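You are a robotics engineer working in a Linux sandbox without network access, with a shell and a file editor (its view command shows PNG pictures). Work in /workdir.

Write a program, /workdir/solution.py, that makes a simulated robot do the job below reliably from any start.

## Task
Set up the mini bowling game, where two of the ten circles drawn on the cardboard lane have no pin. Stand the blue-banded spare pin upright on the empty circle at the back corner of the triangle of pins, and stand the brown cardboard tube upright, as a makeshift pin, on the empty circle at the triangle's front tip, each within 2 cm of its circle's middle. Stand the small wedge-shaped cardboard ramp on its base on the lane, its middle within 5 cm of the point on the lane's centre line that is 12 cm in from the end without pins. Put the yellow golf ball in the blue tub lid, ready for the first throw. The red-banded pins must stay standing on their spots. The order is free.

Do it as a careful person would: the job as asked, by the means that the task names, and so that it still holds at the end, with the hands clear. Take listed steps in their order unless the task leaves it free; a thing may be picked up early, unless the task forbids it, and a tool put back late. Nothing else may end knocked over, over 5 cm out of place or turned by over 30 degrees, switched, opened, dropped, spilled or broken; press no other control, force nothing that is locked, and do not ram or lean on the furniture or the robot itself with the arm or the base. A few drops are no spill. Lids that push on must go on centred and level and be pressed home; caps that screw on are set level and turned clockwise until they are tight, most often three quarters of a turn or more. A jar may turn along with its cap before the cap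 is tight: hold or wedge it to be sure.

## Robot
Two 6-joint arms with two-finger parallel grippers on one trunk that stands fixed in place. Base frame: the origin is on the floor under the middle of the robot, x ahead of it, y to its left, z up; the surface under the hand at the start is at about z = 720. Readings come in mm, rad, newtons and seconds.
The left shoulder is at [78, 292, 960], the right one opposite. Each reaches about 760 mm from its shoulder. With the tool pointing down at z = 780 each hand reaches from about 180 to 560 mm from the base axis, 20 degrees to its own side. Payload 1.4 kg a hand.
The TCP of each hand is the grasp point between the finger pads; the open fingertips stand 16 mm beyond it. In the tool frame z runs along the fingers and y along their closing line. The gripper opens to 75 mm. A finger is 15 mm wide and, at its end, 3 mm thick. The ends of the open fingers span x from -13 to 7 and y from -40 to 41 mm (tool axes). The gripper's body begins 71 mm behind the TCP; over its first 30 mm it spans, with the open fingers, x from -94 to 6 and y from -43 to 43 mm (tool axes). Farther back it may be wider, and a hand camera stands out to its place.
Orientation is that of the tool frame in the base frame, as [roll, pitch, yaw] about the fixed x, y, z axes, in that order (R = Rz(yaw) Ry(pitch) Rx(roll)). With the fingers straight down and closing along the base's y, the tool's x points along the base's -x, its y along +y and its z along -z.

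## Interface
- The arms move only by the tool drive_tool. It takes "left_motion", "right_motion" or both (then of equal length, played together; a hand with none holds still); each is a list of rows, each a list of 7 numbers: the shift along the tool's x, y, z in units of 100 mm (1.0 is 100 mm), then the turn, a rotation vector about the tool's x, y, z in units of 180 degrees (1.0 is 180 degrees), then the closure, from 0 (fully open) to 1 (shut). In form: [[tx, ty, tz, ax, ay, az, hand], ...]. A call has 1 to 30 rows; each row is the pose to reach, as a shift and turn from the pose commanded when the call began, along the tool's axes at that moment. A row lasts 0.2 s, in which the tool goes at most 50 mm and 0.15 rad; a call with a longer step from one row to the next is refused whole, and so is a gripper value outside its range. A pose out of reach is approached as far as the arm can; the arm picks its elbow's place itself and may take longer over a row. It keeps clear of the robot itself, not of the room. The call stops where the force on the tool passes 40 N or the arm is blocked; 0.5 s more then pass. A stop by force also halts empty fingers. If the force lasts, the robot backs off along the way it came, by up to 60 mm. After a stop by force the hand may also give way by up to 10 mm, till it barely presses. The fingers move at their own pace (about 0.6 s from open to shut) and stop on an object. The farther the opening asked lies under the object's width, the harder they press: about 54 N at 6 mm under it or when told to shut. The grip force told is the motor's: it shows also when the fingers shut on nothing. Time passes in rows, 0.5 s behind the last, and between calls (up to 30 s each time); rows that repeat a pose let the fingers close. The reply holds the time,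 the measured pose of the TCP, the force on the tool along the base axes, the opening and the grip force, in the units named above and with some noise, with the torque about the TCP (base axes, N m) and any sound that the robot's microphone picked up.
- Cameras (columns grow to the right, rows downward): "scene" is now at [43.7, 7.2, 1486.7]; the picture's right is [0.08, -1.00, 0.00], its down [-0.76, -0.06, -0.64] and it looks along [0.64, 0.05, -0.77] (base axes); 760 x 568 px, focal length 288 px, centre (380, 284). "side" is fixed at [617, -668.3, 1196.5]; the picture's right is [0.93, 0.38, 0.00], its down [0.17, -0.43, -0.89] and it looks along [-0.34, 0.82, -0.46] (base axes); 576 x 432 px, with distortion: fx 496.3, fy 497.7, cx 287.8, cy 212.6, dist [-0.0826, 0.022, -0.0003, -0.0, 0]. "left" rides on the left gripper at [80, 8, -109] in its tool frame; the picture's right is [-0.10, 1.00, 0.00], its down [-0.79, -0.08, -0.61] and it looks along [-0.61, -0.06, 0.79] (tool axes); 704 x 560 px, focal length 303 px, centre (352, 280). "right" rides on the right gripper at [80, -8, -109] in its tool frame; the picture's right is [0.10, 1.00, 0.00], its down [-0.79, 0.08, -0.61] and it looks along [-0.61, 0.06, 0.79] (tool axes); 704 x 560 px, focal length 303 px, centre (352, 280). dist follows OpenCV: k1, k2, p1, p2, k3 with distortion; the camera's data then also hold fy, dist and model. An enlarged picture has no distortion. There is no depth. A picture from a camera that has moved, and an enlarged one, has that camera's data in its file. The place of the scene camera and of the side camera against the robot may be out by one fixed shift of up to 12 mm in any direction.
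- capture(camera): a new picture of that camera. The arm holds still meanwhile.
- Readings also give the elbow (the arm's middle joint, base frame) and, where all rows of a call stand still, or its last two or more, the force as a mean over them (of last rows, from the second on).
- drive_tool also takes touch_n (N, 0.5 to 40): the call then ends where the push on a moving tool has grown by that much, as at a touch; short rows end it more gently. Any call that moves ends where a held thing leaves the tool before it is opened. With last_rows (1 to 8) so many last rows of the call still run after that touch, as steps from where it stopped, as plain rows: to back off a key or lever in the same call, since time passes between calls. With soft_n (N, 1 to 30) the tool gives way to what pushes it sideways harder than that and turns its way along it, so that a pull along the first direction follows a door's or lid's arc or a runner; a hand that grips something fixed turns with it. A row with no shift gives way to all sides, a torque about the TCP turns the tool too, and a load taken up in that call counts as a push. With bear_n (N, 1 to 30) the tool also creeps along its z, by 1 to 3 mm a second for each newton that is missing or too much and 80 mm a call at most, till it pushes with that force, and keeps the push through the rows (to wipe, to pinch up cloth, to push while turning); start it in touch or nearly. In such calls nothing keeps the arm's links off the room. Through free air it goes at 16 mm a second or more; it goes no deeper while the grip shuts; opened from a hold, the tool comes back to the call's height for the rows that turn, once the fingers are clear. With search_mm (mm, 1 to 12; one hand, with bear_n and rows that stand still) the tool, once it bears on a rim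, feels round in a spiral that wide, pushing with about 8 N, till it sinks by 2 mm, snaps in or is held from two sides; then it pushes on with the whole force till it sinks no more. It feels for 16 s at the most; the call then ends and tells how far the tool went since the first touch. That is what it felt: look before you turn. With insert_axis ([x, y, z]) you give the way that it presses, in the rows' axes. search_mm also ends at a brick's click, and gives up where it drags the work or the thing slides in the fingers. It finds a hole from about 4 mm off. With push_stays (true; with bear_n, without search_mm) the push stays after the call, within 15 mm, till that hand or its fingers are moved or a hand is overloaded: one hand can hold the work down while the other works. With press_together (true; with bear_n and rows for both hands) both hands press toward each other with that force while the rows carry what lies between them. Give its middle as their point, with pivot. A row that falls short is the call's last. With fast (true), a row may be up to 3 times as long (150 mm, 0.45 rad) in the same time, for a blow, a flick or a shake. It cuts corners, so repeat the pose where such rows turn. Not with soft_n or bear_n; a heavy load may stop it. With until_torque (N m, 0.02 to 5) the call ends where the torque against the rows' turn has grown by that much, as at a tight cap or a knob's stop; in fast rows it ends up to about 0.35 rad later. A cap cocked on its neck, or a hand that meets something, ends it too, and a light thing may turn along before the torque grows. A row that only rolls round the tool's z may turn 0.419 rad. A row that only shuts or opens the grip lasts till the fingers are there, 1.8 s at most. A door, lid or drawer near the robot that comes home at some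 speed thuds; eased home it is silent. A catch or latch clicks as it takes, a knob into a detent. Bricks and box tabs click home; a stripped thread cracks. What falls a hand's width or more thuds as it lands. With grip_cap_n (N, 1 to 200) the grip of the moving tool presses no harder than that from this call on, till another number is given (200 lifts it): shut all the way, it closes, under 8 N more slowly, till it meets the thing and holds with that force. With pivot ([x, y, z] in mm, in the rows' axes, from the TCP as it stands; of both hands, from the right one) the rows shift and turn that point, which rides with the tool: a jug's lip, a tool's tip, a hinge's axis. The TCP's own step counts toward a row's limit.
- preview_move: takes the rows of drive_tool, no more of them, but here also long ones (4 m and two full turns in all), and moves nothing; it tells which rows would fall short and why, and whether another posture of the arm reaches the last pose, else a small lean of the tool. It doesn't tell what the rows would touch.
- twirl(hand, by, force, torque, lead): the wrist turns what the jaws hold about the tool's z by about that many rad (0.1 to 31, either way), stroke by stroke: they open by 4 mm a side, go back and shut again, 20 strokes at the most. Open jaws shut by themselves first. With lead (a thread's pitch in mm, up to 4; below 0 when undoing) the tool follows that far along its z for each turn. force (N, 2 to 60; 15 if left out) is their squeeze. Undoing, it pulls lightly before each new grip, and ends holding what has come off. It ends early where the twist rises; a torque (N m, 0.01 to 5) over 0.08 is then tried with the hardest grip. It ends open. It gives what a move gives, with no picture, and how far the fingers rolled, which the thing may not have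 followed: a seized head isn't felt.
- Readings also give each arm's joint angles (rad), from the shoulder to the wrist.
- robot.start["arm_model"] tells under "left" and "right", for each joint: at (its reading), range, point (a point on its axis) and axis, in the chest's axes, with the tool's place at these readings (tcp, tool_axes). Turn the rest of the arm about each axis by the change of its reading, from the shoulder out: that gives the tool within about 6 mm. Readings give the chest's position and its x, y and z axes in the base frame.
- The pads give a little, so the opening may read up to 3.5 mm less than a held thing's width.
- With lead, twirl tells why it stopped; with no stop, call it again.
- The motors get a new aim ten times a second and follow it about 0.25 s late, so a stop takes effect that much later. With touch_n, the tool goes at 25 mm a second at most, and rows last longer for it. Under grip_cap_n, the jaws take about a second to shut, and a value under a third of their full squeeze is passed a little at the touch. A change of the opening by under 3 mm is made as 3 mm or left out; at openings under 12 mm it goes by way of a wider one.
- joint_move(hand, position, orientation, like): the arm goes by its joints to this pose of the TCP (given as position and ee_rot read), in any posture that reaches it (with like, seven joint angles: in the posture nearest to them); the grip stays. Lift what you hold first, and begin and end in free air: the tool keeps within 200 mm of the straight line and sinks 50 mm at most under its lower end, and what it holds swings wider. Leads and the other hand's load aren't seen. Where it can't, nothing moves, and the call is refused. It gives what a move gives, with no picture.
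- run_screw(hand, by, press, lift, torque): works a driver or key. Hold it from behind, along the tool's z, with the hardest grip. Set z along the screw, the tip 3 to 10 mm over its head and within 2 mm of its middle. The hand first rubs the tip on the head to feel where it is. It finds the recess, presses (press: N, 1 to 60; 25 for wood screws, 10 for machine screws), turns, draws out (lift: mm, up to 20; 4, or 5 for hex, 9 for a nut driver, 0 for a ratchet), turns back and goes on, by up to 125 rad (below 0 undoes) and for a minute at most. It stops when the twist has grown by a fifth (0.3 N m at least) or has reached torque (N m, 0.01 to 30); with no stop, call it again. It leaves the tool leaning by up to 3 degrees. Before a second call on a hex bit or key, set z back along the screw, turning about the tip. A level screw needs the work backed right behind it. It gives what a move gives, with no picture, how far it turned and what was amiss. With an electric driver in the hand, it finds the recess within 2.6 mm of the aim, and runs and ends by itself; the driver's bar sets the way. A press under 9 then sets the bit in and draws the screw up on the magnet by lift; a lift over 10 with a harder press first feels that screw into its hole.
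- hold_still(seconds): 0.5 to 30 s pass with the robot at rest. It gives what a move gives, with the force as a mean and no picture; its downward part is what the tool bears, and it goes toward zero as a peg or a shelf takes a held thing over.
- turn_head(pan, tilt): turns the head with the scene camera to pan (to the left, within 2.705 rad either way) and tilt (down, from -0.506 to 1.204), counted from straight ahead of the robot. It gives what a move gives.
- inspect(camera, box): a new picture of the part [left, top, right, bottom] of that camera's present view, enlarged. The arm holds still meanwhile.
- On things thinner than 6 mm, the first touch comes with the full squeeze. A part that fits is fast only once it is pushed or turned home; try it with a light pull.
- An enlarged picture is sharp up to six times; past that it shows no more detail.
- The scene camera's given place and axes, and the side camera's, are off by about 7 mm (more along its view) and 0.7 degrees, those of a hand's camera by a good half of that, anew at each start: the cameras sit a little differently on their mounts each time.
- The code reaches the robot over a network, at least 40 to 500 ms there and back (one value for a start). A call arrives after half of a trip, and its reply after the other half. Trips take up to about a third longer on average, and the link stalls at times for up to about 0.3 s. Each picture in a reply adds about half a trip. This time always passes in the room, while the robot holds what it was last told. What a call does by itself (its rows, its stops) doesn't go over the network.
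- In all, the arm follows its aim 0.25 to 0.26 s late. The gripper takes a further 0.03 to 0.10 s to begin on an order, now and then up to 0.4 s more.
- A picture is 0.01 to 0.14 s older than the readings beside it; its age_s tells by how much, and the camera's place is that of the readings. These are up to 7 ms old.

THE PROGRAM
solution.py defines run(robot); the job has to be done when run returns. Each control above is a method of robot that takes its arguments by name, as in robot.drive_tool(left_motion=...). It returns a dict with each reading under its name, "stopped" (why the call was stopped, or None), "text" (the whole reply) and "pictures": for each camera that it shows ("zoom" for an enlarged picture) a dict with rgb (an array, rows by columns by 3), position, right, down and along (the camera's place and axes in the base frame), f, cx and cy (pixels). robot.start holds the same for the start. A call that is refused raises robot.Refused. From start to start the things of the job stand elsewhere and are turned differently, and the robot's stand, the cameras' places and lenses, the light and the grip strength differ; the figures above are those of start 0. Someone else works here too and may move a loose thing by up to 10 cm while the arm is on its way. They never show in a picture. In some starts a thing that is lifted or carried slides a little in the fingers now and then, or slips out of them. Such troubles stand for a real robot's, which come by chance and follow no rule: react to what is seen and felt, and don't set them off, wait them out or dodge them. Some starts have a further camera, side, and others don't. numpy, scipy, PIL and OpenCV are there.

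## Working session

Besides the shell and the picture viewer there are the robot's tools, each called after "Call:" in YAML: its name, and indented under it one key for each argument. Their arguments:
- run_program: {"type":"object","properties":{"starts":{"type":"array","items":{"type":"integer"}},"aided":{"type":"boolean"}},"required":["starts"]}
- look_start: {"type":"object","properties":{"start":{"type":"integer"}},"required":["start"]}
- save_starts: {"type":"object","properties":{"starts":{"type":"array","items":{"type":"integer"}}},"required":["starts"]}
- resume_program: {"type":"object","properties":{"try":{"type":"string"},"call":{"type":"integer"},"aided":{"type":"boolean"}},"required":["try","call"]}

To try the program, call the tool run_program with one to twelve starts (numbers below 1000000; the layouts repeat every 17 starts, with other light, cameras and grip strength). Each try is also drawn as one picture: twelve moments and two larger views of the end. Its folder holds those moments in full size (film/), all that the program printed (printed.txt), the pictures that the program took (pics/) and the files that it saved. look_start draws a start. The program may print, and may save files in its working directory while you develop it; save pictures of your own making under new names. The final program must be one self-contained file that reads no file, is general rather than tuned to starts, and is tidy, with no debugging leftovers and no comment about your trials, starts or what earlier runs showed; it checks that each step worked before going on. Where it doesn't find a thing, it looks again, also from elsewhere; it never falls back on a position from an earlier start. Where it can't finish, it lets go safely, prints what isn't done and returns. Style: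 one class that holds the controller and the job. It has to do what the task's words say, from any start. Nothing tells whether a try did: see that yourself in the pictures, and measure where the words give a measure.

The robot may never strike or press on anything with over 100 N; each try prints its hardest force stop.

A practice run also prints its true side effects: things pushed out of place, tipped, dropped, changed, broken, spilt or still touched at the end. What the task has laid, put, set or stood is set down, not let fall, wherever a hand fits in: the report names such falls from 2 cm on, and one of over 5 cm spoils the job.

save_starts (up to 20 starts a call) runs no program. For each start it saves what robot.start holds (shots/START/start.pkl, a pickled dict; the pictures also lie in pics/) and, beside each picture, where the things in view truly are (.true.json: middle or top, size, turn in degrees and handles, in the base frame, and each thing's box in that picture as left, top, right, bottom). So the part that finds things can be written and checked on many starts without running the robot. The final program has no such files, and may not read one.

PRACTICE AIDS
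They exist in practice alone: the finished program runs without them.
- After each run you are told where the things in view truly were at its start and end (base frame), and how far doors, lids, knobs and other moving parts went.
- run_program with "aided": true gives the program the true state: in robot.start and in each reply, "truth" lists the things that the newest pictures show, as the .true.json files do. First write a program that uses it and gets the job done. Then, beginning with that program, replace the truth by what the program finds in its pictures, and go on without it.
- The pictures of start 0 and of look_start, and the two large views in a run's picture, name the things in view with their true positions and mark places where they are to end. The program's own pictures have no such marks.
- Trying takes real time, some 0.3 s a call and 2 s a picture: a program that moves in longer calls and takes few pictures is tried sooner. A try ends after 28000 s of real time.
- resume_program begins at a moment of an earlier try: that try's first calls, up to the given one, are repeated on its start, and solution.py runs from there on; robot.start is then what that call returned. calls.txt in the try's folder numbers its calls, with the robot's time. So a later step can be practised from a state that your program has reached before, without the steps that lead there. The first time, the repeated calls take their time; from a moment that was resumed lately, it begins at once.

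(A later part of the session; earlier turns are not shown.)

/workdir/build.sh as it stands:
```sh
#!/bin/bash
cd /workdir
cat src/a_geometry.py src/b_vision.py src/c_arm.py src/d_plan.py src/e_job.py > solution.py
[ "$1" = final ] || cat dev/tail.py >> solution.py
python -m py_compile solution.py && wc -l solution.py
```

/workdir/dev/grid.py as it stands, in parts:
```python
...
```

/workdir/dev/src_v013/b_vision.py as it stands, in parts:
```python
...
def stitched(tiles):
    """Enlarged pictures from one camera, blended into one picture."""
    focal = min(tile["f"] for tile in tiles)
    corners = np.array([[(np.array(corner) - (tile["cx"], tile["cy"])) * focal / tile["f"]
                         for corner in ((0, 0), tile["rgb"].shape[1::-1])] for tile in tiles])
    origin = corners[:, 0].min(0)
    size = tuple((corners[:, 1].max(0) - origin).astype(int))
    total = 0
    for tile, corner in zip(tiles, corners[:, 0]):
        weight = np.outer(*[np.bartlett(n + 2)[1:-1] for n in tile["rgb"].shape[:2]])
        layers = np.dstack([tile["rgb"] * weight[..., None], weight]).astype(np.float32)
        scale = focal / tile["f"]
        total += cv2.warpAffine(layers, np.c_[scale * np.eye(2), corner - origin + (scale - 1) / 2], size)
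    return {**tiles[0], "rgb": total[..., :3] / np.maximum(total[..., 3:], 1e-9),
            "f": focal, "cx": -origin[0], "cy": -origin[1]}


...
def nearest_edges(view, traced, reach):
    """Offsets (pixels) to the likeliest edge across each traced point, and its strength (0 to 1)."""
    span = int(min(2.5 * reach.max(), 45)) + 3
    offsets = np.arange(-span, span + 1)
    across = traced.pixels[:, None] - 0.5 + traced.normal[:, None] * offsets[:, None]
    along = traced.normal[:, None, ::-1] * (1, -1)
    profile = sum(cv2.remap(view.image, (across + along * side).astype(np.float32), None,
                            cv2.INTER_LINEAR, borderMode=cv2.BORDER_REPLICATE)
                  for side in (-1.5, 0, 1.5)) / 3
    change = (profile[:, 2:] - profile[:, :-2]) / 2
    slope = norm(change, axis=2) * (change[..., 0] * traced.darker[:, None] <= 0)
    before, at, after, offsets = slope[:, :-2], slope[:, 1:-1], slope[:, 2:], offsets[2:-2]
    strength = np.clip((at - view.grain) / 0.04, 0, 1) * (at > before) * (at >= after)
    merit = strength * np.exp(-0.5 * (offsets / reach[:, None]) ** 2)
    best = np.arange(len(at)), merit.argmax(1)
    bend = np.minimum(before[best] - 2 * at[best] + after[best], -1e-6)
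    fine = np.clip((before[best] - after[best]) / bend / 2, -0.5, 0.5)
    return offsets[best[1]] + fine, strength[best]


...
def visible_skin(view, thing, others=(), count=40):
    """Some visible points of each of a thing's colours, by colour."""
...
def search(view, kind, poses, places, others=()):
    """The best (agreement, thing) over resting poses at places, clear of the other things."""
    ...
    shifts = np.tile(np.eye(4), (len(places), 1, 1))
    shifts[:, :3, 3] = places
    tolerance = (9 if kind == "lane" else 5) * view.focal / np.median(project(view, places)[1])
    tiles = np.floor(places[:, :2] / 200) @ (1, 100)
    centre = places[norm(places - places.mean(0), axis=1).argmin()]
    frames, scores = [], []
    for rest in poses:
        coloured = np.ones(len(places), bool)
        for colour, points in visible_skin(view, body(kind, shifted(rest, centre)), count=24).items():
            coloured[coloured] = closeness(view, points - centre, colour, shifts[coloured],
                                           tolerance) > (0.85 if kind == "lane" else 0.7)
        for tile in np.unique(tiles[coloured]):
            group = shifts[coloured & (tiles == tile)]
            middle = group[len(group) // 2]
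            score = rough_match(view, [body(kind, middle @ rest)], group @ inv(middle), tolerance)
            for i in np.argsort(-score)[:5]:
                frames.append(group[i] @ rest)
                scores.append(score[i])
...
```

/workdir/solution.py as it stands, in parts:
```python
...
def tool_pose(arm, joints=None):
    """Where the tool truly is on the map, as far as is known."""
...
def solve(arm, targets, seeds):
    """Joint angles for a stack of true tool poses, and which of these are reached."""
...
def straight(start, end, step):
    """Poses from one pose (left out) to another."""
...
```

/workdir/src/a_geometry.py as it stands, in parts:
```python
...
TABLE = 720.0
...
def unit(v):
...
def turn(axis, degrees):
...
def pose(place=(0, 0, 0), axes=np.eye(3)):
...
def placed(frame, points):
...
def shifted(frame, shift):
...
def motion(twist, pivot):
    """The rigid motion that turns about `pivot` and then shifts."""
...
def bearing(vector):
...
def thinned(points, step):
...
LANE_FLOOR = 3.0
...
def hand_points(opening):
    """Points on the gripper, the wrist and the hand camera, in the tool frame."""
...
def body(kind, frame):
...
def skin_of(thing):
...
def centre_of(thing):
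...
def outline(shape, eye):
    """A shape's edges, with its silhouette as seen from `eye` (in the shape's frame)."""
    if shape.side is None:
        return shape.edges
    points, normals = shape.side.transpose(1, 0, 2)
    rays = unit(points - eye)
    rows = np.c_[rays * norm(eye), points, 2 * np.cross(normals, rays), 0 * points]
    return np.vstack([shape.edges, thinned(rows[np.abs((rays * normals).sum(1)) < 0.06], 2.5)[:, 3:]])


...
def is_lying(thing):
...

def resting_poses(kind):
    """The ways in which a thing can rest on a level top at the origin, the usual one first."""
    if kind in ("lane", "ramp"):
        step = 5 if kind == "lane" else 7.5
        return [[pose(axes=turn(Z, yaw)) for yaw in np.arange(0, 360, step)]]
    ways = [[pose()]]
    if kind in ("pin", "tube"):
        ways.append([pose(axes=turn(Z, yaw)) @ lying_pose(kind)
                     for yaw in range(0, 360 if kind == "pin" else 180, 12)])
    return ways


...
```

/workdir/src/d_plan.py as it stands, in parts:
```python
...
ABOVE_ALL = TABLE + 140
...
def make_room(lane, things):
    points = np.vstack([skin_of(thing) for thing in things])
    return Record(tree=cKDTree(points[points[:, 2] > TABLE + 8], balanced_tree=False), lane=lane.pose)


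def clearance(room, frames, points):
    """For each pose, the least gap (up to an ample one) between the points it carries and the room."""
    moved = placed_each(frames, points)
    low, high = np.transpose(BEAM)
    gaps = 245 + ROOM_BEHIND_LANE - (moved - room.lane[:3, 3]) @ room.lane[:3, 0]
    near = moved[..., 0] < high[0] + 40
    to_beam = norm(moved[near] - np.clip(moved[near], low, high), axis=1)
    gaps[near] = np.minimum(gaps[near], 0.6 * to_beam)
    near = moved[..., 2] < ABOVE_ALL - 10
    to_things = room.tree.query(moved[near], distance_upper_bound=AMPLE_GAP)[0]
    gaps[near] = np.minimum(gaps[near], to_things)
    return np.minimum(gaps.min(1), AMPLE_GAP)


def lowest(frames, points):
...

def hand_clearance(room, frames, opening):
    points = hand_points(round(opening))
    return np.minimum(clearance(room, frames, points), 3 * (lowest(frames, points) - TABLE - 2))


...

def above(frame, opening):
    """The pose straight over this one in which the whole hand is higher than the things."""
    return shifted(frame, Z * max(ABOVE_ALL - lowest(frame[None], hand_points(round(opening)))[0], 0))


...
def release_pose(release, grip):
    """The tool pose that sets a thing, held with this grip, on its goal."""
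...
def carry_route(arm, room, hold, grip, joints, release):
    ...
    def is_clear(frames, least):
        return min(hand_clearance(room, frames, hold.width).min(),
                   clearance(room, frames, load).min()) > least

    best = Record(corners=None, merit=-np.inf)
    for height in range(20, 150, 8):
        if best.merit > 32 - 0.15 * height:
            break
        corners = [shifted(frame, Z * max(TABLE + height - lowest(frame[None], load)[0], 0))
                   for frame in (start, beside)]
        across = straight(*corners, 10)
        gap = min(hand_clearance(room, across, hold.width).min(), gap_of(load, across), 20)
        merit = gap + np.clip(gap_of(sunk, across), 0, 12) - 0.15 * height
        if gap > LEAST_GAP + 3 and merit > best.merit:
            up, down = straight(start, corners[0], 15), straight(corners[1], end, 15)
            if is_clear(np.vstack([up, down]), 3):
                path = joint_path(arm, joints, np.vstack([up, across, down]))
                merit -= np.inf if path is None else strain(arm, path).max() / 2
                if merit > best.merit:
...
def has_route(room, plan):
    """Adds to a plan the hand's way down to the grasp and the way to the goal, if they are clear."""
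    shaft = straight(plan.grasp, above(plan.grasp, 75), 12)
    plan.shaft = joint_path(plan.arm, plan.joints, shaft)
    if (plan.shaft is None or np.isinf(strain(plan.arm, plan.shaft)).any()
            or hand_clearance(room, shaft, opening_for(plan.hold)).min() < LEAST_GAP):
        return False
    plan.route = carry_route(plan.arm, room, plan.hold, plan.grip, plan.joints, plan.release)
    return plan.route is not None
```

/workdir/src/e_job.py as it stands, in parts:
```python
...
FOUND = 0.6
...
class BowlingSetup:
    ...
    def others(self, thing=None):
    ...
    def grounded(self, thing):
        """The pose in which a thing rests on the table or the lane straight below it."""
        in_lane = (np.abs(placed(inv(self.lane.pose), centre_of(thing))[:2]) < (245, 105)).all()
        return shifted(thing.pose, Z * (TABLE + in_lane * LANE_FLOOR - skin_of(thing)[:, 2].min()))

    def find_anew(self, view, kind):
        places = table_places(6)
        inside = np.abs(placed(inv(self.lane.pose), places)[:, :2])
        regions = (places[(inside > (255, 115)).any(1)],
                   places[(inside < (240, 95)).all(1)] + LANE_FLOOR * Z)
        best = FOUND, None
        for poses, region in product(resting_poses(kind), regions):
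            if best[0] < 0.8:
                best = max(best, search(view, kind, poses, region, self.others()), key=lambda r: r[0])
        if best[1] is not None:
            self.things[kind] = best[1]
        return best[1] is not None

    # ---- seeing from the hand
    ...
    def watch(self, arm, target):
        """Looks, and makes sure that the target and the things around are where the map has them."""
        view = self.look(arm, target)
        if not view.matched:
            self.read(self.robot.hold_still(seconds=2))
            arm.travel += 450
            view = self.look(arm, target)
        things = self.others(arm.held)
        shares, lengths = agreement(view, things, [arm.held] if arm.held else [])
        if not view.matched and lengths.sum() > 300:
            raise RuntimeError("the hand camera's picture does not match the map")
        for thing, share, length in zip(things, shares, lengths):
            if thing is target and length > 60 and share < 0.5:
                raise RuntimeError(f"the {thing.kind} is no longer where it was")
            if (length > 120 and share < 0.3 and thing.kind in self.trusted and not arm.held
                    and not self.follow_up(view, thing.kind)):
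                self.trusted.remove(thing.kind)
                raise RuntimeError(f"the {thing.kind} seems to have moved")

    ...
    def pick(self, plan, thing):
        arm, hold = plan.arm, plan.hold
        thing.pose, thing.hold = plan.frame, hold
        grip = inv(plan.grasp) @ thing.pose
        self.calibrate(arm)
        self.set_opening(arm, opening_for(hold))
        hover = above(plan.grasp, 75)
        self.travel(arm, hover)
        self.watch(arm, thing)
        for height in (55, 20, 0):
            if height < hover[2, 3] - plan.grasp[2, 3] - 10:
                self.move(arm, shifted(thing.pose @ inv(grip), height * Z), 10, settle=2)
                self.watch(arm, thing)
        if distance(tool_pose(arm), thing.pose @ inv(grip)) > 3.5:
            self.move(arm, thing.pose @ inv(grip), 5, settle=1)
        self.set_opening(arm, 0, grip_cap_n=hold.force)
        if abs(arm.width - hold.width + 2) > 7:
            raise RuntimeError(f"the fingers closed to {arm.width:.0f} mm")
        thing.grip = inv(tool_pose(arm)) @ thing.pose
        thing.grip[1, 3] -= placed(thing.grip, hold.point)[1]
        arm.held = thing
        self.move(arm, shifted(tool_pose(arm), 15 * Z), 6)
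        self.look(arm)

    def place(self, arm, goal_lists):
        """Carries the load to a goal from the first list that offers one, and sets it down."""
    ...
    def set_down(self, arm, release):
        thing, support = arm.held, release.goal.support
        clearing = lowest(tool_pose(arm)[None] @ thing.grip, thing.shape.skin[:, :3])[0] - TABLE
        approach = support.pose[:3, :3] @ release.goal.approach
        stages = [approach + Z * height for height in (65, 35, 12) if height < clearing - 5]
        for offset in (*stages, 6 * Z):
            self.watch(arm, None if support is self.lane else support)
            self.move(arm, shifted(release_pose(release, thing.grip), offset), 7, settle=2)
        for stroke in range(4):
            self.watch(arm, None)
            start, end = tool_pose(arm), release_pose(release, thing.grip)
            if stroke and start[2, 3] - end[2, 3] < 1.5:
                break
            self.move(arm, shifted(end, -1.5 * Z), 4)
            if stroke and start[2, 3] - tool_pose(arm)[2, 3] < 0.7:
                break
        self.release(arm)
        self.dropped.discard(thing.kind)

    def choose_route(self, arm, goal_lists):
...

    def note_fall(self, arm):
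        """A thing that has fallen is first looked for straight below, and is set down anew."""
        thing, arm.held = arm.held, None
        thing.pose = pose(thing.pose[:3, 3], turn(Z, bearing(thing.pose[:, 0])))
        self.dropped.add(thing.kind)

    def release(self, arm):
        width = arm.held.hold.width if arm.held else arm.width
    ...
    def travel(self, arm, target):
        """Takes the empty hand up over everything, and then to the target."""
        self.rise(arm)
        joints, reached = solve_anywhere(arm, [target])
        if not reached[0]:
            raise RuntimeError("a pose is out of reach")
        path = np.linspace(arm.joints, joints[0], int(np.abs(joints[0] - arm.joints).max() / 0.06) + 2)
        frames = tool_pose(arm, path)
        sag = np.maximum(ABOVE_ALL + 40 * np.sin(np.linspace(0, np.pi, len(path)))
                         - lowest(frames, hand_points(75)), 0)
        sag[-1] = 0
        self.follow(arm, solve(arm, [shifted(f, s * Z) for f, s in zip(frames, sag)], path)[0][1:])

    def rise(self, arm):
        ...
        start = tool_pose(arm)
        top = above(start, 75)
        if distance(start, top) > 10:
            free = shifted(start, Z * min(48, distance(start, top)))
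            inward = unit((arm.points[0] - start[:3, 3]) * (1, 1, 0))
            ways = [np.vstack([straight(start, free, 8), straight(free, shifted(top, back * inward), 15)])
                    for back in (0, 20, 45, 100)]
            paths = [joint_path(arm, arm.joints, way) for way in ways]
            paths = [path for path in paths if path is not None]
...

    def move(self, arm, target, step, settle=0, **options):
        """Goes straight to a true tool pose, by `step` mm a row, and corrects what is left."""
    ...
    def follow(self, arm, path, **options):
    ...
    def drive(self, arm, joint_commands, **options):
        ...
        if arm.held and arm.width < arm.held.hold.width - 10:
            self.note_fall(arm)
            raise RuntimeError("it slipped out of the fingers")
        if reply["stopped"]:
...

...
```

```bash
cd /workdir && cut -c1-260 runs/016_start1021/trace.txt | sed -n 1,70p; ls runs/016_start1021 | head -100 | tr '\n' ' '
```

```text
  follow left 14 [187.5 349.8 989.9] miss [-2.5 -0.2 -0.1] [ 0.2  0.2 -0.1] F [ 0.8 -1.9 -0.2] w 75.0 t 3.9
  follow right 25 [ 187.9 -349.5  990. ] miss [-2.1  0.5 -0. ] [-0.3 -0.  -0.1] F [2.9 2.6 3.2] w 75.0 t 10.0
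find_all 1 missing [] red 0.83 fallen 0 lane [602.4 130.3 720. ] y90 l0 0.92; ramp [435.9 -59.6 720.1] y-87 l0 0.94; tube [353.5 170.3 719.7] y0 l0 0.94; lid [ 325.8 -136.7  720.4] y-0 l0 1.00; ball [344.9  52.9 719.6] y-0 l0 1.00; pin [355.8 253.2 720.8] y0 l
PLAN ramp left [431.7  16.4 787. ] h-87 t32 -> [-125.    0.    3.] h-60 t32 merit 33.1 z 879.0 76s
  follow left 15 [382.  118.3 950.1] miss [ 2.  -1.7  0.2] [-0.6 -0.3 -0.1] F [-6.8  4.5 -3. ] w 75.0 t 50.1
look 2 left ok share 0.83 at [373.1 138.8 948.7] corr [-8.9 20.5 -1.5] [ 1.5  3.1 -1.1] lane:0.87/2395 ramp:0.82/792 tube:0.82/595 lid:0.92/362 ball:1.00/149 pin:0.68/599 white ball:0.99/141 25.4s
opening left 75 -> 75.0
  follow left 15 [431.4  18.4 874.1] miss [-0.3  1.9 -1.9] [0.3 0.2 0.2] F [-2.7  1.7  1.3] w 75.0 t 61.2
look 3 left ok share 0.89 at [430.   19.4 871. ] corr [-1.4  1.1 -3.1] [-0.6  2.  -0.2] lane:0.99/1005 ramp:0.79/1537 lid:0.97/363 ball:1.00/174 white ball:0.82/81 | dtarget [-1.1  1.5 -0.2] 9.0s
  follow left 3 [428.2  17.1 844. ] miss [-1.1 -0.8  2.2] [-0.5  0.3 -0.2] F [0.4 0.6 1.6] w 75.0 t 65.4
  follow left 1 [427.7  18.8 840.4] miss [-1.7  0.9 -1.4] [0.1 0.5 0.1] F [-0.9  1.2  2.2] w 75.0 t 66.7
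look 4 left ok share 0.96 at [429.3  18.5 839.3] corr [ 1.6 -0.3 -1.1] [-0.3 -0.2 -0.1] lane:0.99/1036 ramp:0.94/1539 lid:0.94/318 ball:1.00/288 | dtarget [ 1.2 -1.5  0.3] 9.1s
  follow left 4 [431.3  16.4 806.1] miss [-0.3 -0.  -1. ] [ 0.3 -0.1  0. ] F [-0.8  0.1  1.9] w 75.0 t 70.7
look 5 left ok share 0.95 at [431.7  16.5 805.8] corr [ 0.5  0.  -0.3] [0.  0.1 0. ] lane:1.00/945 ramp:0.91/1336 lid:0.89/206 ball:1.00/332 | dtarget [-0.   0.   0.1] 5.1s
  follow left 2 [432.2  16.6 787.6] miss [0.6 0.1 0.4] [-0.1 -0.3 -0.1] F [ 0.4 -0.4  1.8] w 75.0 t 74.3
look 6 left ok share 0.97 at [431.5  16.  787.2] corr [-0.7 -0.6 -0.3] [ 0.   0.1 -0.2] lane:1.00/889 ramp:0.94/1205 lid:0.97/178 ball:1.00/356 | dtarget [ 0.4  1.9 -0. ] 7.4s
opening left 0 -> 55.8
  follow left 3 [429.   17.3 796. ] miss [-1.3  0.9 -4.3] [ 0.3  0.4 -0. ] F [ 1.9 -1.9 -3. ] w 55.8 t 81.8
look 7 left ok share 0.99 at [428.6  17.2 794.7] corr [-0.4 -0.1 -1.3] [0.1 0.1 0.1] lane:1.00/972 ramp:0.93/921 lid:0.90/200 ball:1.00/316 | held [432.4 -56.3 725.8] lean 1.9 dgrip [-0.4 -0.2  2. ] [ 0.1  1.4 -0.2] 12.3s
ROUTE [-125.    0.    3.] h-71 t33 merit 16.2 [576.6  76.6 878.5] 12s
  follow left 7 [428.7  18.3 882. ] miss [ 0.1  1.1 -2.4] [-0.  -0.  -0.1] F [ 0.2 -0.2 -1.9] w 55.8 t 89.5
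look 8 left ok share 0.98 at [427.4  18.6 883.3] corr [-1.2  0.3  1.3] [-0.  -0.1  0. ] lane:0.99/1018 ramp:0.85/870 lid:0.93/190 ball:1.00/160 white ball:0.96/39 | held [430.6 -47.1 805.8] lean 7.7 dgrip [1.4 0.1 1.3] [0.1 5.9 0. ] 10.8s
ROUTE [-125.    0.    3.] h-71 t39 merit 15.8 [576.6  76.4 880. ] 14s
  follow left 2 [428.2  19.2 903.4] miss [ 0.8  0.6 -0.4] [0.2 0.3 0.1] F [-0.2  0.3 -1.8] w 55.8 t 96.2
look 9 left ok share 0.98 at [427.2  19.  903.4] corr [-1.  -0.2  0. ] [ 0.   0.1 -0.1] lane:0.99/1011 ramp:0.84/877 lid:0.94/183 ball:1.00/110 white ball:0.87/32 | held [429.6 -46.3 824.8] lean 8.1 dgrip [ 0.3 -0.   0.6] [0.1 0.1 0.1] 15.1s
  follow left 12 [578.3  76.6 883.4] miss [1.7 0.2 3.4] [ 0.2 -0.4  0.2] F [-6.4  2.  -1. ] w 55.8 t 102.7
look 10 left ok share 0.96 at [576.8  76.  884.3] corr [-1.5 -0.7  0.9] [0.  0.  0.1] lane:0.98/1237 ramp:0.86/850 lid:0.99/297 white ball:0.78/151 | held [601.6  11.5 805.7] lean 6.6 dgrip [0.3 0.2 2.5] [-0.2  6.4  0.2] 9.5s
ROUTE [-125.    0.    3.] h-71 t46 merit 13.5 [575.7  78.3 858.2] 13s
  follow left 3 [574.4  79.1 854.2] miss [-1.3  0.9 -4. ] [0.4 0.5 0. ] F [ 1.1 -1.  -1.1] w 55.8 t 109.5
look 11 left ok share 0.96 at [575.   78.7 853.8] corr [ 0.5 -0.4 -0.4] [-0.1 -0.1  0.1] lane:0.95/1298 ramp:0.92/856 lid:0.99/270 white ball:0.90/151 | held [601.2   5.9 781. ] lean 1.6 dgrip [-0.7 -0.1  1.6] [-0.   1.2  0.1] 8.5s
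look 12 left ok share 0.96 at [574.9  78.7 853.9] corr [-0.   0.   0.1] [-0. -0.  0.] lane:0.96/1298 ramp:0.93/855 lid:0.99/273 white ball:0.91/155 | held [601.2   5.8 779.7] lean 2.4 dgrip [-0.4 -0.2  1.1] [-0.1  0.8  0.1] 12.3s
  follow left 4 [576.2  81.7 831. ] miss [1.1 0.7 2. ] [-0.1 -0.2  0.3] F [ 7.1 -2.   0.4] w 55.8 t 117.0
look 13 left ok share 0.96 at [575.2  81.3 829.6] corr [-0.9 -0.4 -1.4] [0.  0.3 0. ] lane:0.97/1458 ramp:0.86/867 lid:1.00/264 white ball:0.81/150 | held [602.9   3.5 759.8] lean 1.6 dgrip [ 0.4 -0.2  0.8] [ 0.1 -1.5 -0.1] 14.9s
  follow left 4 [574.8  81.3 808.2] miss [-0.5  0.   1.2] [-0.3 -0.1 -0.3] F [-5.8  1.6  0.2] w 55.8 t 123.1
look 14 left ok share 0.93 at [577.3  82.7 810. ] corr [2.5 1.3 1.8] [-0.1 -0.3  0.2] lane:0.93/1553 ramp:0.83/871 lid:1.00/261 white ball:0.79/152 | held [604.6   6.3 738.9] lean 0.7 dgrip [ 0.1  0.1 -0.3] [ 0.  -0.1  0.1] 21.8s
  follow left 2 [575.7  80.4 803.7] miss [ 0.4 -0.6  2.7] [-0.1 -0.1  0.2] F [0.6 0.1 2.4] w 55.8 t 130.0
  follow left 1 [574.1  81.2 799.3] miss [-1.2  0.2 -1.7] [ 0.1 -0.  -0.2] F [ 1.7 -0.5  1.7] w 55.8 t 131.3
look 15 left ok share 0.91 at [574.3  80.4 798.9] corr [ 0.2 -0.8 -0.4] [ 0.1  0.1 -0. ] lane:0.91/1527 ramp:0.85/872 lid:0.96/270 white ball:0.82/155 | held [600.7   5.1 726.2] lean 0.4 dgrip [ 0.2 -0.   0.1] [0.  0.2 0. ] 11.4s
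  follow left 2 [575.   81.4 794.6] miss [-0.3  0.4  0.9] [ 0.2  0.1 -0.1] F [-2.3  0.4  3.3] w 55.8 t 135.7
look 16 left ok share 0.92 at [574.4  81.  795.3] corr [-0.5 -0.4  0.8] [ 0.   0.  -0.1] lane:0.92/1509 ramp:0.88/849 lid:1.00/269 white ball:0.82/147 | held [598.7  10.8 715.5] lean 5.9 dgrip [-0.3 -0.1  1.3] [ 0.2  5.7 -0.2] 10.6s
opening left 70 -> 69.9
  follow left 9 [575.2  81.4 873.2] miss [ 0.3  0.6 -1.7] [-0.1 -0.1  0. ] F [-0.4 -0.3 -2.1] w 69.9 t 143.4
  follow left 21 [189.3 349.3 990.5] miss [-0.7 -0.7  0.5] [-0.  -0.7 -0.4] F [ 2.1 -0.3  1.1] w 69.9 t 148.7
opening left 75 -> 75.0
find_all 17 missing [] red 0.80 fallen 0 lane [602.4 130.3 720. ] y90 l0 0.91; ramp [592.2   9.9 734.2] y-67 l4 0.82; tube [353.3 170.3 719.8] y0 l0 0.96; lid [ 326.1 -136.8  719.9] y-0 l0 1.00; ball [344.8  52.9 719.7] y-0 l0 1.00; pin [355.6 253.3 720.2] y-0
PLAN ramp left [563.   75.2 805.9] h-67 t32 -> [-125.    0.    3.] h-70 t36 merit 34.2 z 855.0 31s
opening left 75 -> 75.0
  follow left 23 [564.8  74.3 874.3] miss [ 1.8 -0.9 -1.7] [-0.2 -0.3  0.1] F [-10.7   4.3  -0.6] w 75.0 t 173.3
look 18 left ok share 0.72 at [564.   75.  873.6] corr [-0.9  0.7 -0.8] [ 0.2 -0.2 -0.1] lane:0.97/1704 ramp:0.38/1552 lid:1.00/311 white ball:0.87/153 | dtarget [1.  3.2 0. ] 28.1s
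!! pick RuntimeError('the ramp is no longer where it was')
  follow left 23 [189.5 349.5 991.5] miss [-0.5 -0.5  1.6] [0.  0.  0.1] F [ 1.2 -0.6  2.9] w 75.0 t 185.9
find_all 19 missing [] red 0.82 fallen 0 lane [602.4 130.3 720. ] y90 l0 0.92; ramp [594.5   8.3 731.6] y-68 l3 0.85; tube [353.4 170.4 719.8] y1 l0 0.94; lid [ 326.1 -136.7  719.9] y-0 l0 1.00; ball [344.8  53.2 719.7] y-0 l0 1.00; pin [355.3 253.3 720.2] y-0
PLAN ramp left [566.5  75.7 801.7] h-68 t32 -> [-125.    0.    3.] h-70 t35 merit 34.3 z 855.0 22s
opening left 75 -> 75.0
  follow left 23 [566.9  76.4 874.8] miss [ 0.4  0.6 -1.2] [0.  0.2 0.4] F [-7.7  2.2 -0.9] w 75.0 t 206.1
look 20 left ok share 0.82 at [566.3  76.4 874.5] corr [-0.6 -0.  -0.4] [0.1 0.2 0.1] lane:0.97/1711 ramp:0.63/1594 lid:0.98/329 white ball:0.85/145 | dtarget [ 1.5  3.5 -0.1] 5.1s
  follow left 2 [567.3  80.9 850.9] miss [-1.7  1.3 -5.7] [0.2 0.5 0.1] F [-4.8  1.5  0.7] w 75.0 t 209.7
  follow left 1 [571.1  80.3 860.8] miss [2.1 0.6 4.2] [-0.3 -0.5 -0.1] F [-3.   0.2 -1.1] w 75.0 t 211.1
  follow left 1 [569.5  78.1 857.3] miss [ 0.5 -1.5  0.7] [-0.2 -0.4 -0.4] F [-2.5  1.7  0.4] w 75.0 t 212.4
look 21 left ok share 0.82 at [569.9  78.2 857.2] corr [ 0.4  0.1 -0.1] [-0.1 -0.1  0. ] lane:0.98/1726 ramp:0.60/1540 lid:0.99/323 white ball:0.83/148 | dtarget [ 0.4 -0.1 -0.1] 5.8s
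  follow left 4 [569.2  81.8 819.8] miss [-0.5  2.1 -1.6] [0.2 0.6 0.4] F [ 3.  -1.5  1.7] w 75.0 t 216.1
  follow left 1 [570.1  79.  820. ] miss [ 0.4 -0.7 -1.4] [ 0.1 -0.1 -0.1] F [ 5.7 -2.1 -0.9] w 75.0 t 217.4
look 22 left ok share 0.84 at [569.7  78.8 819. ] corr [-0.4 -0.2 -1. ] [-0.2  0.  -0.1] lane:0.98/1580 ramp:0.62/1233 lid:0.99/301 white ball:0.90/163 | dtarget [ 0.1 -0.3  0.2] 5.9s
  follow left 2 [570.3  79.3 804.6] miss [ 0.6 -0.   2.9] [ 0.  -0.3  0.1] F [0.6 0.4 1.6] w 75.0 t 221.1
  follow left 1 [571.5  77.8 801.9] miss [ 1.9 -1.5  0.3] [-0.3 -0.3  0.1] F [ 0.8 -0.3  0.9] w 75.0 t 222.4
look 23 left ok share 0.82 at [571.6  78.3 802.8] corr [0.  0.5 0.9] [-0.1 -0.1 -0. ] lane:0.98/1519 ramp:0.57/1180 lid:1.00/278 white ball:0.89/148 | dtarget [-0.1  1.9  0.2] 6.6s
  follow left 1 [566.5  82.5 797.8] miss [-2.8  1.4 -4. ] [0.2 0.8 0. ] F [ 5.2 -2.1 -0.8] w 75.0 t 225.5
  follow left 1 [569.3  81.9 801.6] miss [ 0.   0.8 -0.3] [0.1 0.1 0.1] F [-1.6  1.3 -2.1] w 75.0 t 226.8
opening left 0 -> 55.8
  follow left 3 [570.7  81.7 817.2] miss [-1.4  0.5 -4.9] [0.2 0.5 0. ] F [-3.7  0.8 -4.1] w 55.8 t 232.1
calls.txt film film.png log.pkl o001_survey.jpg o002_left.jpg o003_left.jpg o004_left.jpg o005_left.jpg o006_left.jpg o007_left.jpg o008_left.jpg o009_left.jpg o010_left.jpg o011_left.jpg o012_left.jpg o013_left.jpg o014_left.jpg o015_left.jpg o016_left.jpg o017_survey.jpg o018_left.jpg o019_survey.jpg o020_left.jpg o021_left.jpg o022_left.jpg o023_left.jpg o024_left.jpg o025_left.jpg o026_left.jpg o027_left.jpg o028_left.jpg o029_left.jpg o030_left.jpg o031_left.jpg o032_survey.jpg o033_left.jpg o034_left.jpg o035_left.jpg o036_left.jpg o037_left.jpg o038_left.jpg o039_left.jpg o040_left.jpg o041_left.jpg o042_left.jpg o043_left.jpg o044_left.jpg o045_left.jpg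 o046_left.jpg o047_survey.jpg o048_left.jpg o049_left.jpg o050_left.jpg o051_left.jpg o052_left.jpg o053_left.jpg o054_left.jpg o055_left.jpg o056_left.jpg o057_left.jpg o058_left.jpg o059_left.jpg o060_left.jpg o061_survey.jpg o062_right.jpg o063_right.jpg o064_right.jpg o065_right.jpg o066_right.jpg o067_right.jpg o068_right.jpg o069_right.jpg o070_right.jpg o071_right.jpg o072_right.jpg o073_right.jpg o074_right.jpg o075_survey.jpg pics printed.txt solution.py trace.txt 
```

```bash
cd /workdir && R=runs/016_start1021; python dev/grid.py 3 620 $R/o015_left.jpg $R/o016_left.jpg $R/o018_left.jpg $R/o020_left.jpg $R/o023_left.jpg $R/o031_left.jpg && cp dev/t.png dev/t_a.png; python - <<'E'
import cv2
a=cv2.imread('/workdir/runs/016_start1021/o017_survey.jpg'); b=cv2.imread('/workdir/runs/016_start1021/o032_survey.jpg'); print(a.shape)
h,w=a.shape[:2]
import numpy as np
cv2.imwrite('/workdir/dev/t_b.png',np.hstack([a[:h*2//3,w//3:w*5//6],b[:h*2//3,w//3:w*5//6]]))
E
```

```text
(912, 1478, 3)
```

View /workdir/dev/t_a.png

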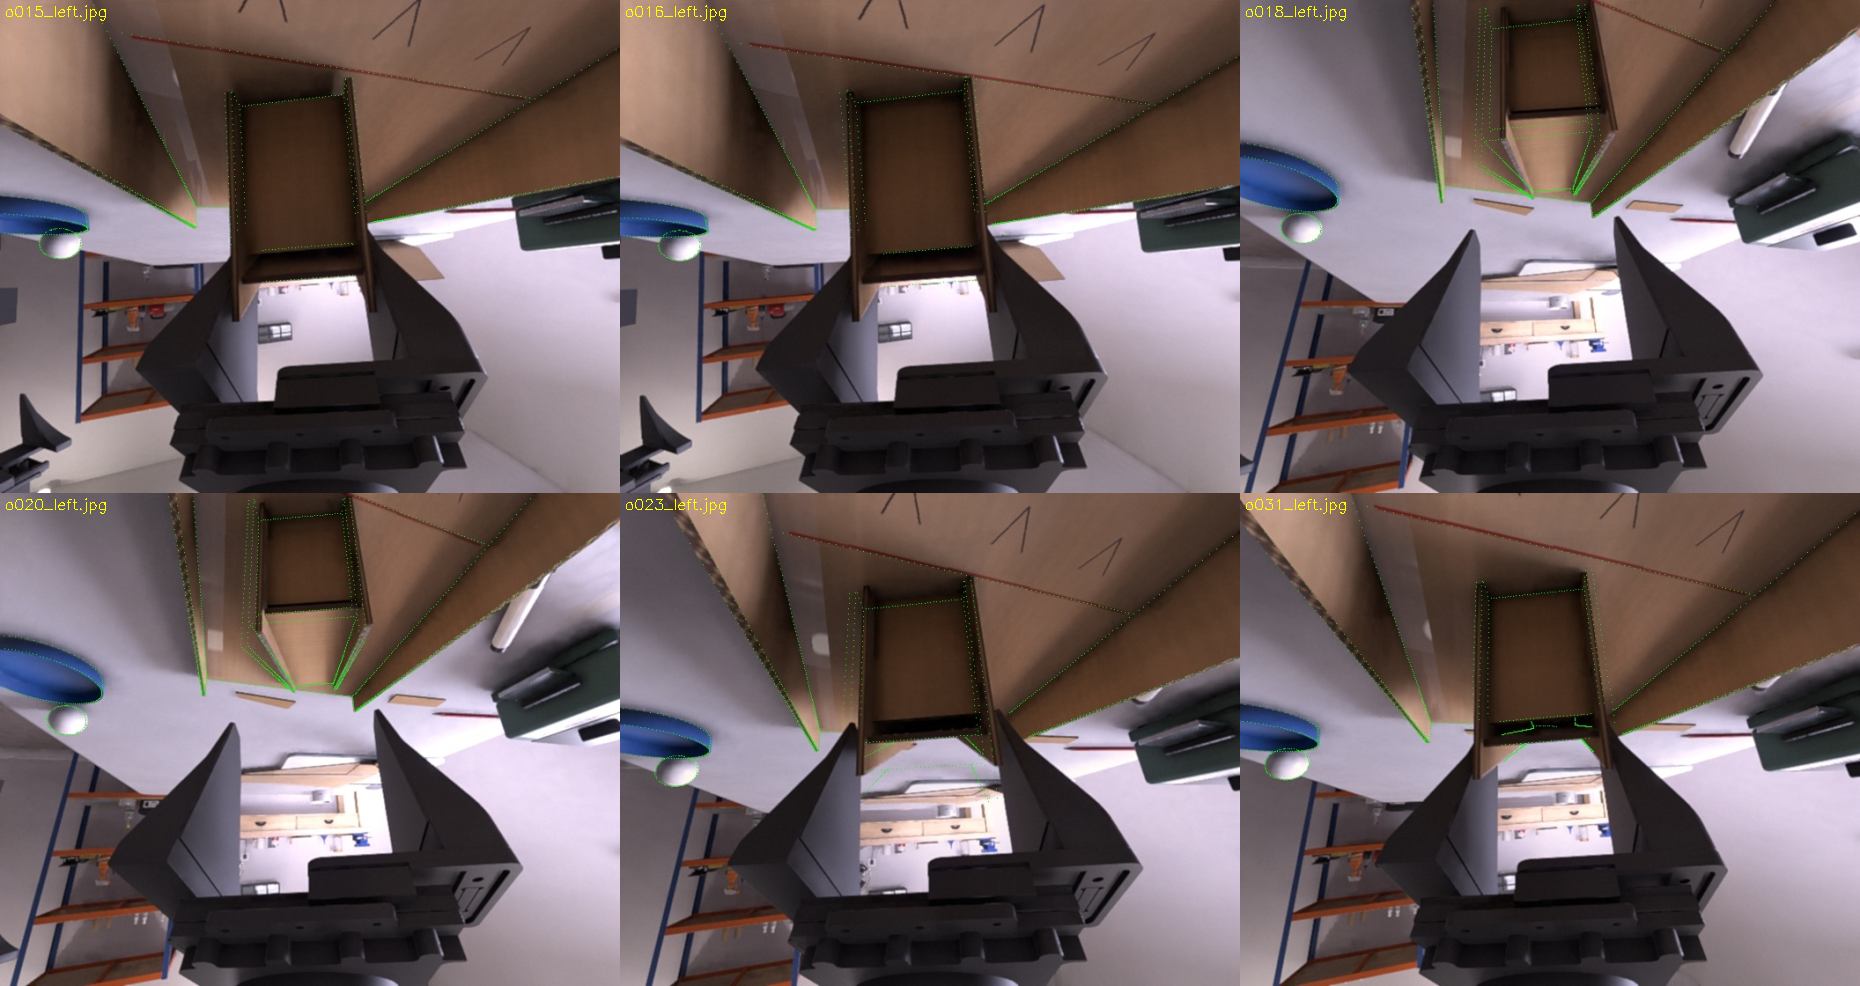

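View /workdir/dev/t_b.png

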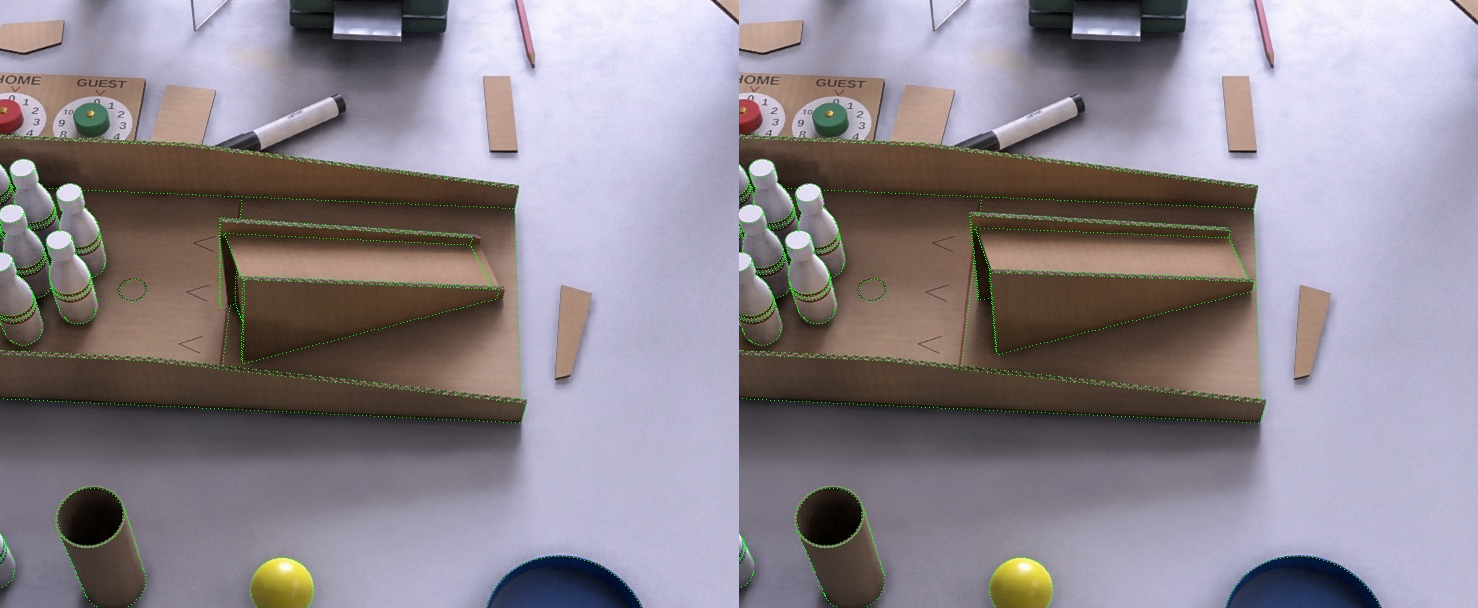

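```bash
cd /workdir && cp -r src dev/src_v016 && python - <<'E'
import sys
sys.path.insert(0,'dev'); from sub import sub
sub('src/a_geometry.py',[
("""    return np.vstack([shape.edges, thinned(rows[np.abs((rays * normals).sum(1)) < 0.06], 2.5)[:, 3:]])
""","""    grazed = np.abs((rays * normals).sum(1)) < 0.06
    return np.vstack([shape.edges, thinned(rows[grazed], 2.5)[:, 3:]])
"""),
("""def resting_poses(kind):""","""def levelled(thing):
    \"\"\"The nearest pose in which a thing stands upright or lies flat.\"\"\"
    axis = thing.pose[:3, 2]
    level = unit(axis * (1, 1, 0)) if is_lying(thing) else Z
    vector = unit(np.cross(axis, level)) * np.arccos(min(axis @ level, 1))
    return motion(np.r_[0, 0, 0, vector], centre_of(thing)) @ thing.pose


def resting_poses(kind):"""),
])
sub('src/b_vision.py',[
("""        total += cv2.warpAffine(layers, np.c_[scale * np.eye(2), corner - origin + (scale - 1) / 2], size)
""","""        mapping = np.c_[scale * np.eye(2), corner - origin + (scale - 1) / 2]
        total += cv2.warpAffine(layers, mapping, size)
"""),
('''"""Offsets (pixels) to the likeliest edge across each traced point, and its strength (0 to 1)."""''',
 '''"""Offsets (px) to the likeliest edge across each traced point, and its strength (0 to 1)."""'''),
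("""        for colour, points in visible_skin(view, body(kind, shifted(rest, centre)), count=24).items():
""","""        patches = visible_skin(view, body(kind, shifted(rest, centre)), count=24)
        for colour, points in patches.items():
"""),
])
sub('src/d_plan.py',[
("""    return Record(tree=cKDTree(points[points[:, 2] > TABLE + 8], balanced_tree=False), lane=lane.pose)
""","""    tree = cKDTree(points[points[:, 2] > TABLE + 8], balanced_tree=False)
    return Record(tree=tree, lane=lane.pose)
"""),
('''"""For each pose, the least gap (up to an ample one) between the points it carries and the room."""''',
 '''"""For each pose, the least gap (up to an ample one) from the points it carries to the room."""'''),
("""    return shifted(frame, Z * max(ABOVE_ALL - lowest(frame[None], hand_points(round(opening)))[0], 0))
""","""    return raised(frame, hand_points(75), ABOVE_ALL)
"""),
("def above(frame, opening):","def above(frame):"),
("""def hand_clearance(room, frames, opening):""","""def raised(frame, points, level):
    \"\"\"A pose, lifted as far as needed for the points it carries to be no lower than a level.\"\"\"
    return shifted(frame, Z * max(level - lowest(frame[None], points)[0], 0))


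def hand_clearance(room, frames, opening):"""),
("""        corners = [shifted(frame, Z * max(TABLE + height - lowest(frame[None], load)[0], 0))
                   for frame in (start, beside)]
""","""        corners = [raised(frame, load, TABLE + height) for frame in (start, beside)]
"""),
('''"""Adds to a plan the hand's way down to the grasp and the way to the goal, if they are clear."""''',
 '''"""Adds to a plan the ways down to the grasp and on to the goal; tells if they are clear."""'''),
("above(plan.grasp, 75), 12)","above(plan.grasp), 12)"),
])
sub('src/e_job.py',[
("""        in_lane = (np.abs(placed(inv(self.lane.pose), centre_of(thing))[:2]) < (245, 105)).all()
        return shifted(thing.pose, Z * (TABLE + in_lane * LANE_FLOOR - skin_of(thing)[:, 2].min()))
""","""        in_lane = (np.abs(placed(inv(self.lane.pose), centre_of(thing))[:2]) < (245, 105)).all()
        level = body(thing.kind, levelled(thing))
        return shifted(level.pose, Z * (TABLE + in_lane * LANE_FLOOR - skin_of(level)[:, 2].min()))
"""),
("""        best = FOUND, None
        for poses, region in product(resting_poses(kind), regions):
            if best[0] < 0.8:
                best = max(best, search(view, kind, poses, region, self.others()), key=lambda r: r[0])
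        if best[1] is not None:
            self.things[kind] = best[1]
        return best[1] is not None
""","""        best = FOUND
        for poses, region in product(resting_poses(kind), regions):
            if best < 0.8:
                share, thing = search(view, kind, poses, region, self.others(self.things.get(kind)))
                if share > best:
                    best, self.things[kind] = share, thing
        return kind in self.things
"""),
('''"""Looks, and makes sure that the target and the things around are where the map has them."""''',
 '''"""Looks, and makes sure that the target and the things around are still in place."""'''),
("hover = above(plan.grasp, 75)","hover = above(plan.grasp)"),
("top = above(start, 75)","top = above(start)"),
("""        for stroke in range(4):
            self.watch(arm, None)
            start, end = tool_pose(arm), release_pose(release, thing.grip)
            if stroke and start[2, 3] - end[2, 3] < 1.5:
                break
            self.move(arm, shifted(end, -1.5 * Z), 4)
            if stroke and start[2, 3] - tool_pose(arm)[2, 3] < 0.7:
                break
        self.release(arm)
        self.dropped.discard(thing.kind)
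""","""        self.touch_down(arm, release)
        self.release(arm)
        self.dropped.discard(thing.kind)

    def touch_down(self, arm, release):
        \"\"\"Lowers the load until it is seen to rest, or sinks no more.

        What holds the joints back meanwhile is the support, so it is not learnt as friction.
        \"\"\"
        friction = arm.sag, arm.play
        for stroke in range(4):
            self.watch(arm, None)
            start, end = tool_pose(arm), release_pose(release, arm.held.grip)
            if stroke and start[2, 3] - end[2, 3] < 1.5:
                break
            self.move(arm, shifted(end, -1.5 * Z), 4)
            if stroke and start[2, 3] - tool_pose(arm)[2, 3] < 0.7:
                break
        arm.sag, arm.play = friction
"""),
("""    def note_fall(self, arm):
        \"\"\"A thing that has fallen is first looked for straight below, and is set down anew.\"\"\"
        thing, arm.held = arm.held, None
        thing.pose = pose(thing.pose[:3, 3], turn(Z, bearing(thing.pose[:, 0])))
        self.dropped.add(thing.kind)

""",""),
("""            self.note_fall(arm)
""","""            self.dropped.add(arm.held.kind)
            arm.held = None
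"""),
("""        path = np.linspace(arm.joints, joints[0], int(np.abs(joints[0] - arm.joints).max() / 0.06) + 2)
""","""        count = int(np.abs(joints[0] - arm.joints).max() / 0.06) + 2
        path = np.linspace(arm.joints, joints[0], count)
"""),
("""        sag = np.maximum(ABOVE_ALL + 40 * np.sin(np.linspace(0, np.pi, len(path)))
                         - lowest(frames, hand_points(75)), 0)
        sag[-1] = 0
        self.follow(arm, solve(arm, [shifted(f, s * Z) for f, s in zip(frames, sag)], path)[0][1:])
""","""        levels = ABOVE_ALL + 40 * np.sin(np.linspace(0, np.pi, count))
        arch = [raised(frame, hand_points(75), level) for frame, level in zip(frames, levels)]
        self.follow(arm, solve(arm, [*arch[1:-1], frames[-1]], path[1:])[0])
"""),
("""            ways = [np.vstack([straight(start, free, 8), straight(free, shifted(top, back * inward), 15)])
                    for back in (0, 20, 45, 100)]
""","""            ends = [shifted(top, back * inward) for back in (0, 20, 45, 100)]
            ways = [np.vstack([straight(start, free, 8), straight(free, end, 15)]) for end in ends]
"""),
])
E
awk 'length>100 {print FILENAME":"FNR": "length}' src/*.py; grep -n "above(" src/*.py dev/*.py | head -20; ./build.sh; python -m pyflakes solution.py 2>&1 | head; cat dev/faults.py; cat dev/t6.py
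```

```text
src/d_plan.py:71:def above(frame):
src/d_plan.py:197:    shaft = straight(plan.grasp, above(plan.grasp), 12)
src/e_job.py:331:        hover = above(plan.grasp)
src/e_job.py:458:        top = above(start)
1688 solution.py
python3.13: No module named pyflakes

# ======== fault injection, development only
_rng = np.random.default_rng(int(_time.time() * 1000) % 2 ** 31)
_slips = {k: _rng.integers(0, 14) for k in STEPS if _rng.random() < _PSLIP.get(k, 0)}
_moves = {k for k in LOOSE[:5] if _rng.random() < _PMOVE}
_p('FAULTS', _slips, _moves)
_drive = BowlingSetup.drive
def drive(self, arm, rows, **k):
    kind = arm.held and arm.held.kind
    if kind in _slips and len(rows) > 6:
        zs = lowest(tool_pose(arm, rows) @ arm.held.grip, arm.held.shape.skin[:, :3]) - TABLE
        high = np.flatnonzero(zs[:-2] > (20 if kind == 'ball' else 55))
        n = _slips[kind]
        if n < len(high):
            del _slips[kind]; n = high[n]
            part = rows[:n + 3]; rr = drive_rows(arm, part)
            for r in rr[n:]: r[6] = float(max(0, 1 - (arm.width + 14) / 75))
            self.read(self.robot.drive_tool(**{arm.name + '_motion': rr})); arm.command = part[-1]
            _p('FAULT slip', kind, arm.held.pose[:3, 3]); print('FAULT slip', kind, arm.held.pose[:3, 3].round())
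            return _drive(self, arm, np.tile(arm.command, (6, 1)))
        _slips[kind] -= len(high)
    return _drive(self, arm, rows, **k)
BowlingSetup.drive = drive
_plan = BowlingSetup.choose_plan
def choose_plan(self, kind):
    for k in [kind] + ['lid'] * (kind == 'ball'):
        if k in _moves and k in self.things:
            _moves.discard(k); t = self.things[k]; old = t.pose
            for _ in range(50):
                d = turn(Z, _rng.uniform(0, 360)) @ X * _rng.uniform(15, 100); t.pose = shifted(old, d)
                if t.pose[0, 3] > 230 and clearance(make_room(self.lane, self.others(t)), t.pose[None], t.shape.skin[:, :3])[0] > 15 and placed(inv(self.lane.pose), t.pose[:3, 3])[1] > 130: break
            else: t.pose = old; continue
            _p('FAULT move', k, d); print('FAULT move', k, d.round())
    return _plan(self, kind)
BowlingSetup.choose_plan = choose_plan
from common import *
from multiprocessing import Pool
def job_of(d):
    L=pickle.load(open(d+'/log.pkl','rb')); looks=[l for k,l in L if k=='look']
    job=BowlingSetup.__new__(BowlingSetup); T=[body(k,p) for k,p in looks[0]['things']]
    job.lane=T[0]; job.red_pins=T[1:9]; job.things={t.kind:t for t in T[9:]}; job.corner=9; job.dropped=set()
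    st=pickle.load(open('/workdir/shots/0/start.pkl','rb')); job.arms=[make_arm(n,st) for n in ('left','right')]
    for arm in job.arms:
        own=[l['arm'] for l in looks if l['arm']['name']==arm.name]
        if own and ERR: arm.errors=own[min(5,len(own)-1)]['errors']
    job.robot_allows=lambda *a:True
    return job
ERR=True
def one(d):
    job=job_of(d); out=d[-7:]+' %s'%job.lane.pose[:2,3].round()
    for kind in STEPS:
        t=time.time(); r=job.choose_plan(kind)
        if not r: out+=' | %s NONE'%kind; continue
        end=release_pose(r.release,r.grip); room=make_room(job.lane,job.others(job.things[kind]))
        out+=' | %s %s %s>%s g%.0f,%.0f e%.2f %s%.0fs'%(kind[0],r.arm.name[0],ht(r.grasp).replace(' ',''),ht(end).split()[0],hand_clearance(room,r.grasp[None],opening_for(r.hold))[0],hand_clearance(room,end[None],r.hold.width+RELEASE)[0],solve_anywhere(r.arm,[r.route.corners[1]])[0][0,2],'ASIDE ' if r.release.goal.place[2]==0 else '',time.time()-t)
        job.things[kind].pose=end@r.grip
    return out
if __name__=='__main__':
    ds=[d for a in sys.argv[1:] for d in sorted(glob.glob('/workdir/runs/'+a))]
    with Pool(2) as p:
        for o in p.imap(one,ds): print(o,flush=True)
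```

```bash
cd /workdir && ./build.sh final && cat dev/common.py | head -20 && (cd dev && timeout 550 python t6.py '016_start102[0-3]')
```

```text
1615 solution.py
import pickle,time,glob,numpy as np,sys
exec(''.join(open(f).read() for f in sorted(glob.glob('/workdir/src/*.py'))))
np.set_printoptions(precision=2,suppress=True,linewidth=200)
def surveys():
    for d in sorted(glob.glob('/workdir/runs/00[45]_start*')):
        st,log=pickle.load(open(d+'/log.pkl','rb'))
        yield int(d.split('start')[1]),st,log
def true_things(log):
    out={}
    for l in log:
        tr=l[3].get('truth')
        if isinstance(tr,dict): tr=tr.get('things',[t for v in tr.values() if isinstance(v,list) for t in v])
        for t in tr or []:
            k={'blue-banded spare pin':'pin','cardboard tube':'tube','small trial ramp':'ramp','tub lid':'lid','golf ball':'ball','front pin spot':'front'}.get(t['name'])
            if k=='ball' and t['centre'][1]<-150: k='white'
            if k: out[k]=(np.array(t.get('centre',t.get('top'))),t['yaw'])
    out['lane']=(out['front'][0]-[0,60,0],90)
    return out
def draw(view,rgb,things,others=(),scale=1):
    im=cv2.resize(np.ascontiguousarray(rgb[...,::-1]),None,fx=scale,fy=scale,interpolation=cv2.INTER_CUBIC)
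art1020 [615. 131.] | r r h90t38>h60 g24,24 e0.93 13s | t l h-10t38>h-10 g24,11 e1.12 6s | p l h-10t15>h-30 g24,20 e0.98 4s | b l h-40t0>h-10 g21,22 e0.91 8s
art1021 [602. 130.] | r l h-87t32>h-60 g24,24 e0.93 11s | t l h-40t38>h-70 g24,15 e0.73 9s | p l h-20t15>h-30 g24,20 e1.14 7s | b r h40t0>h40 g21,22 e1.93 7s
art1022 [559. 112.] | r l h-99t25>h-70 g20,24 e0.82 11s | t l h-30t25>h-70 g24,17 e0.70 10s | p l h-10t15>h-10 g24,17 e1.42 6s | b r h140t-22>h50 g24,11 e1.70 15s
art1023 [550. 117.] | r r h-76t-35>h-90 g24,24 e0.74 11s | t l h-40t25>h-70 g24,17 e0.75 9s | p l h10t0>h10 g24,16 e0.97 5s | ball NONE
A thing that is needed for putting the yellow ball in the lid is not seen.
```

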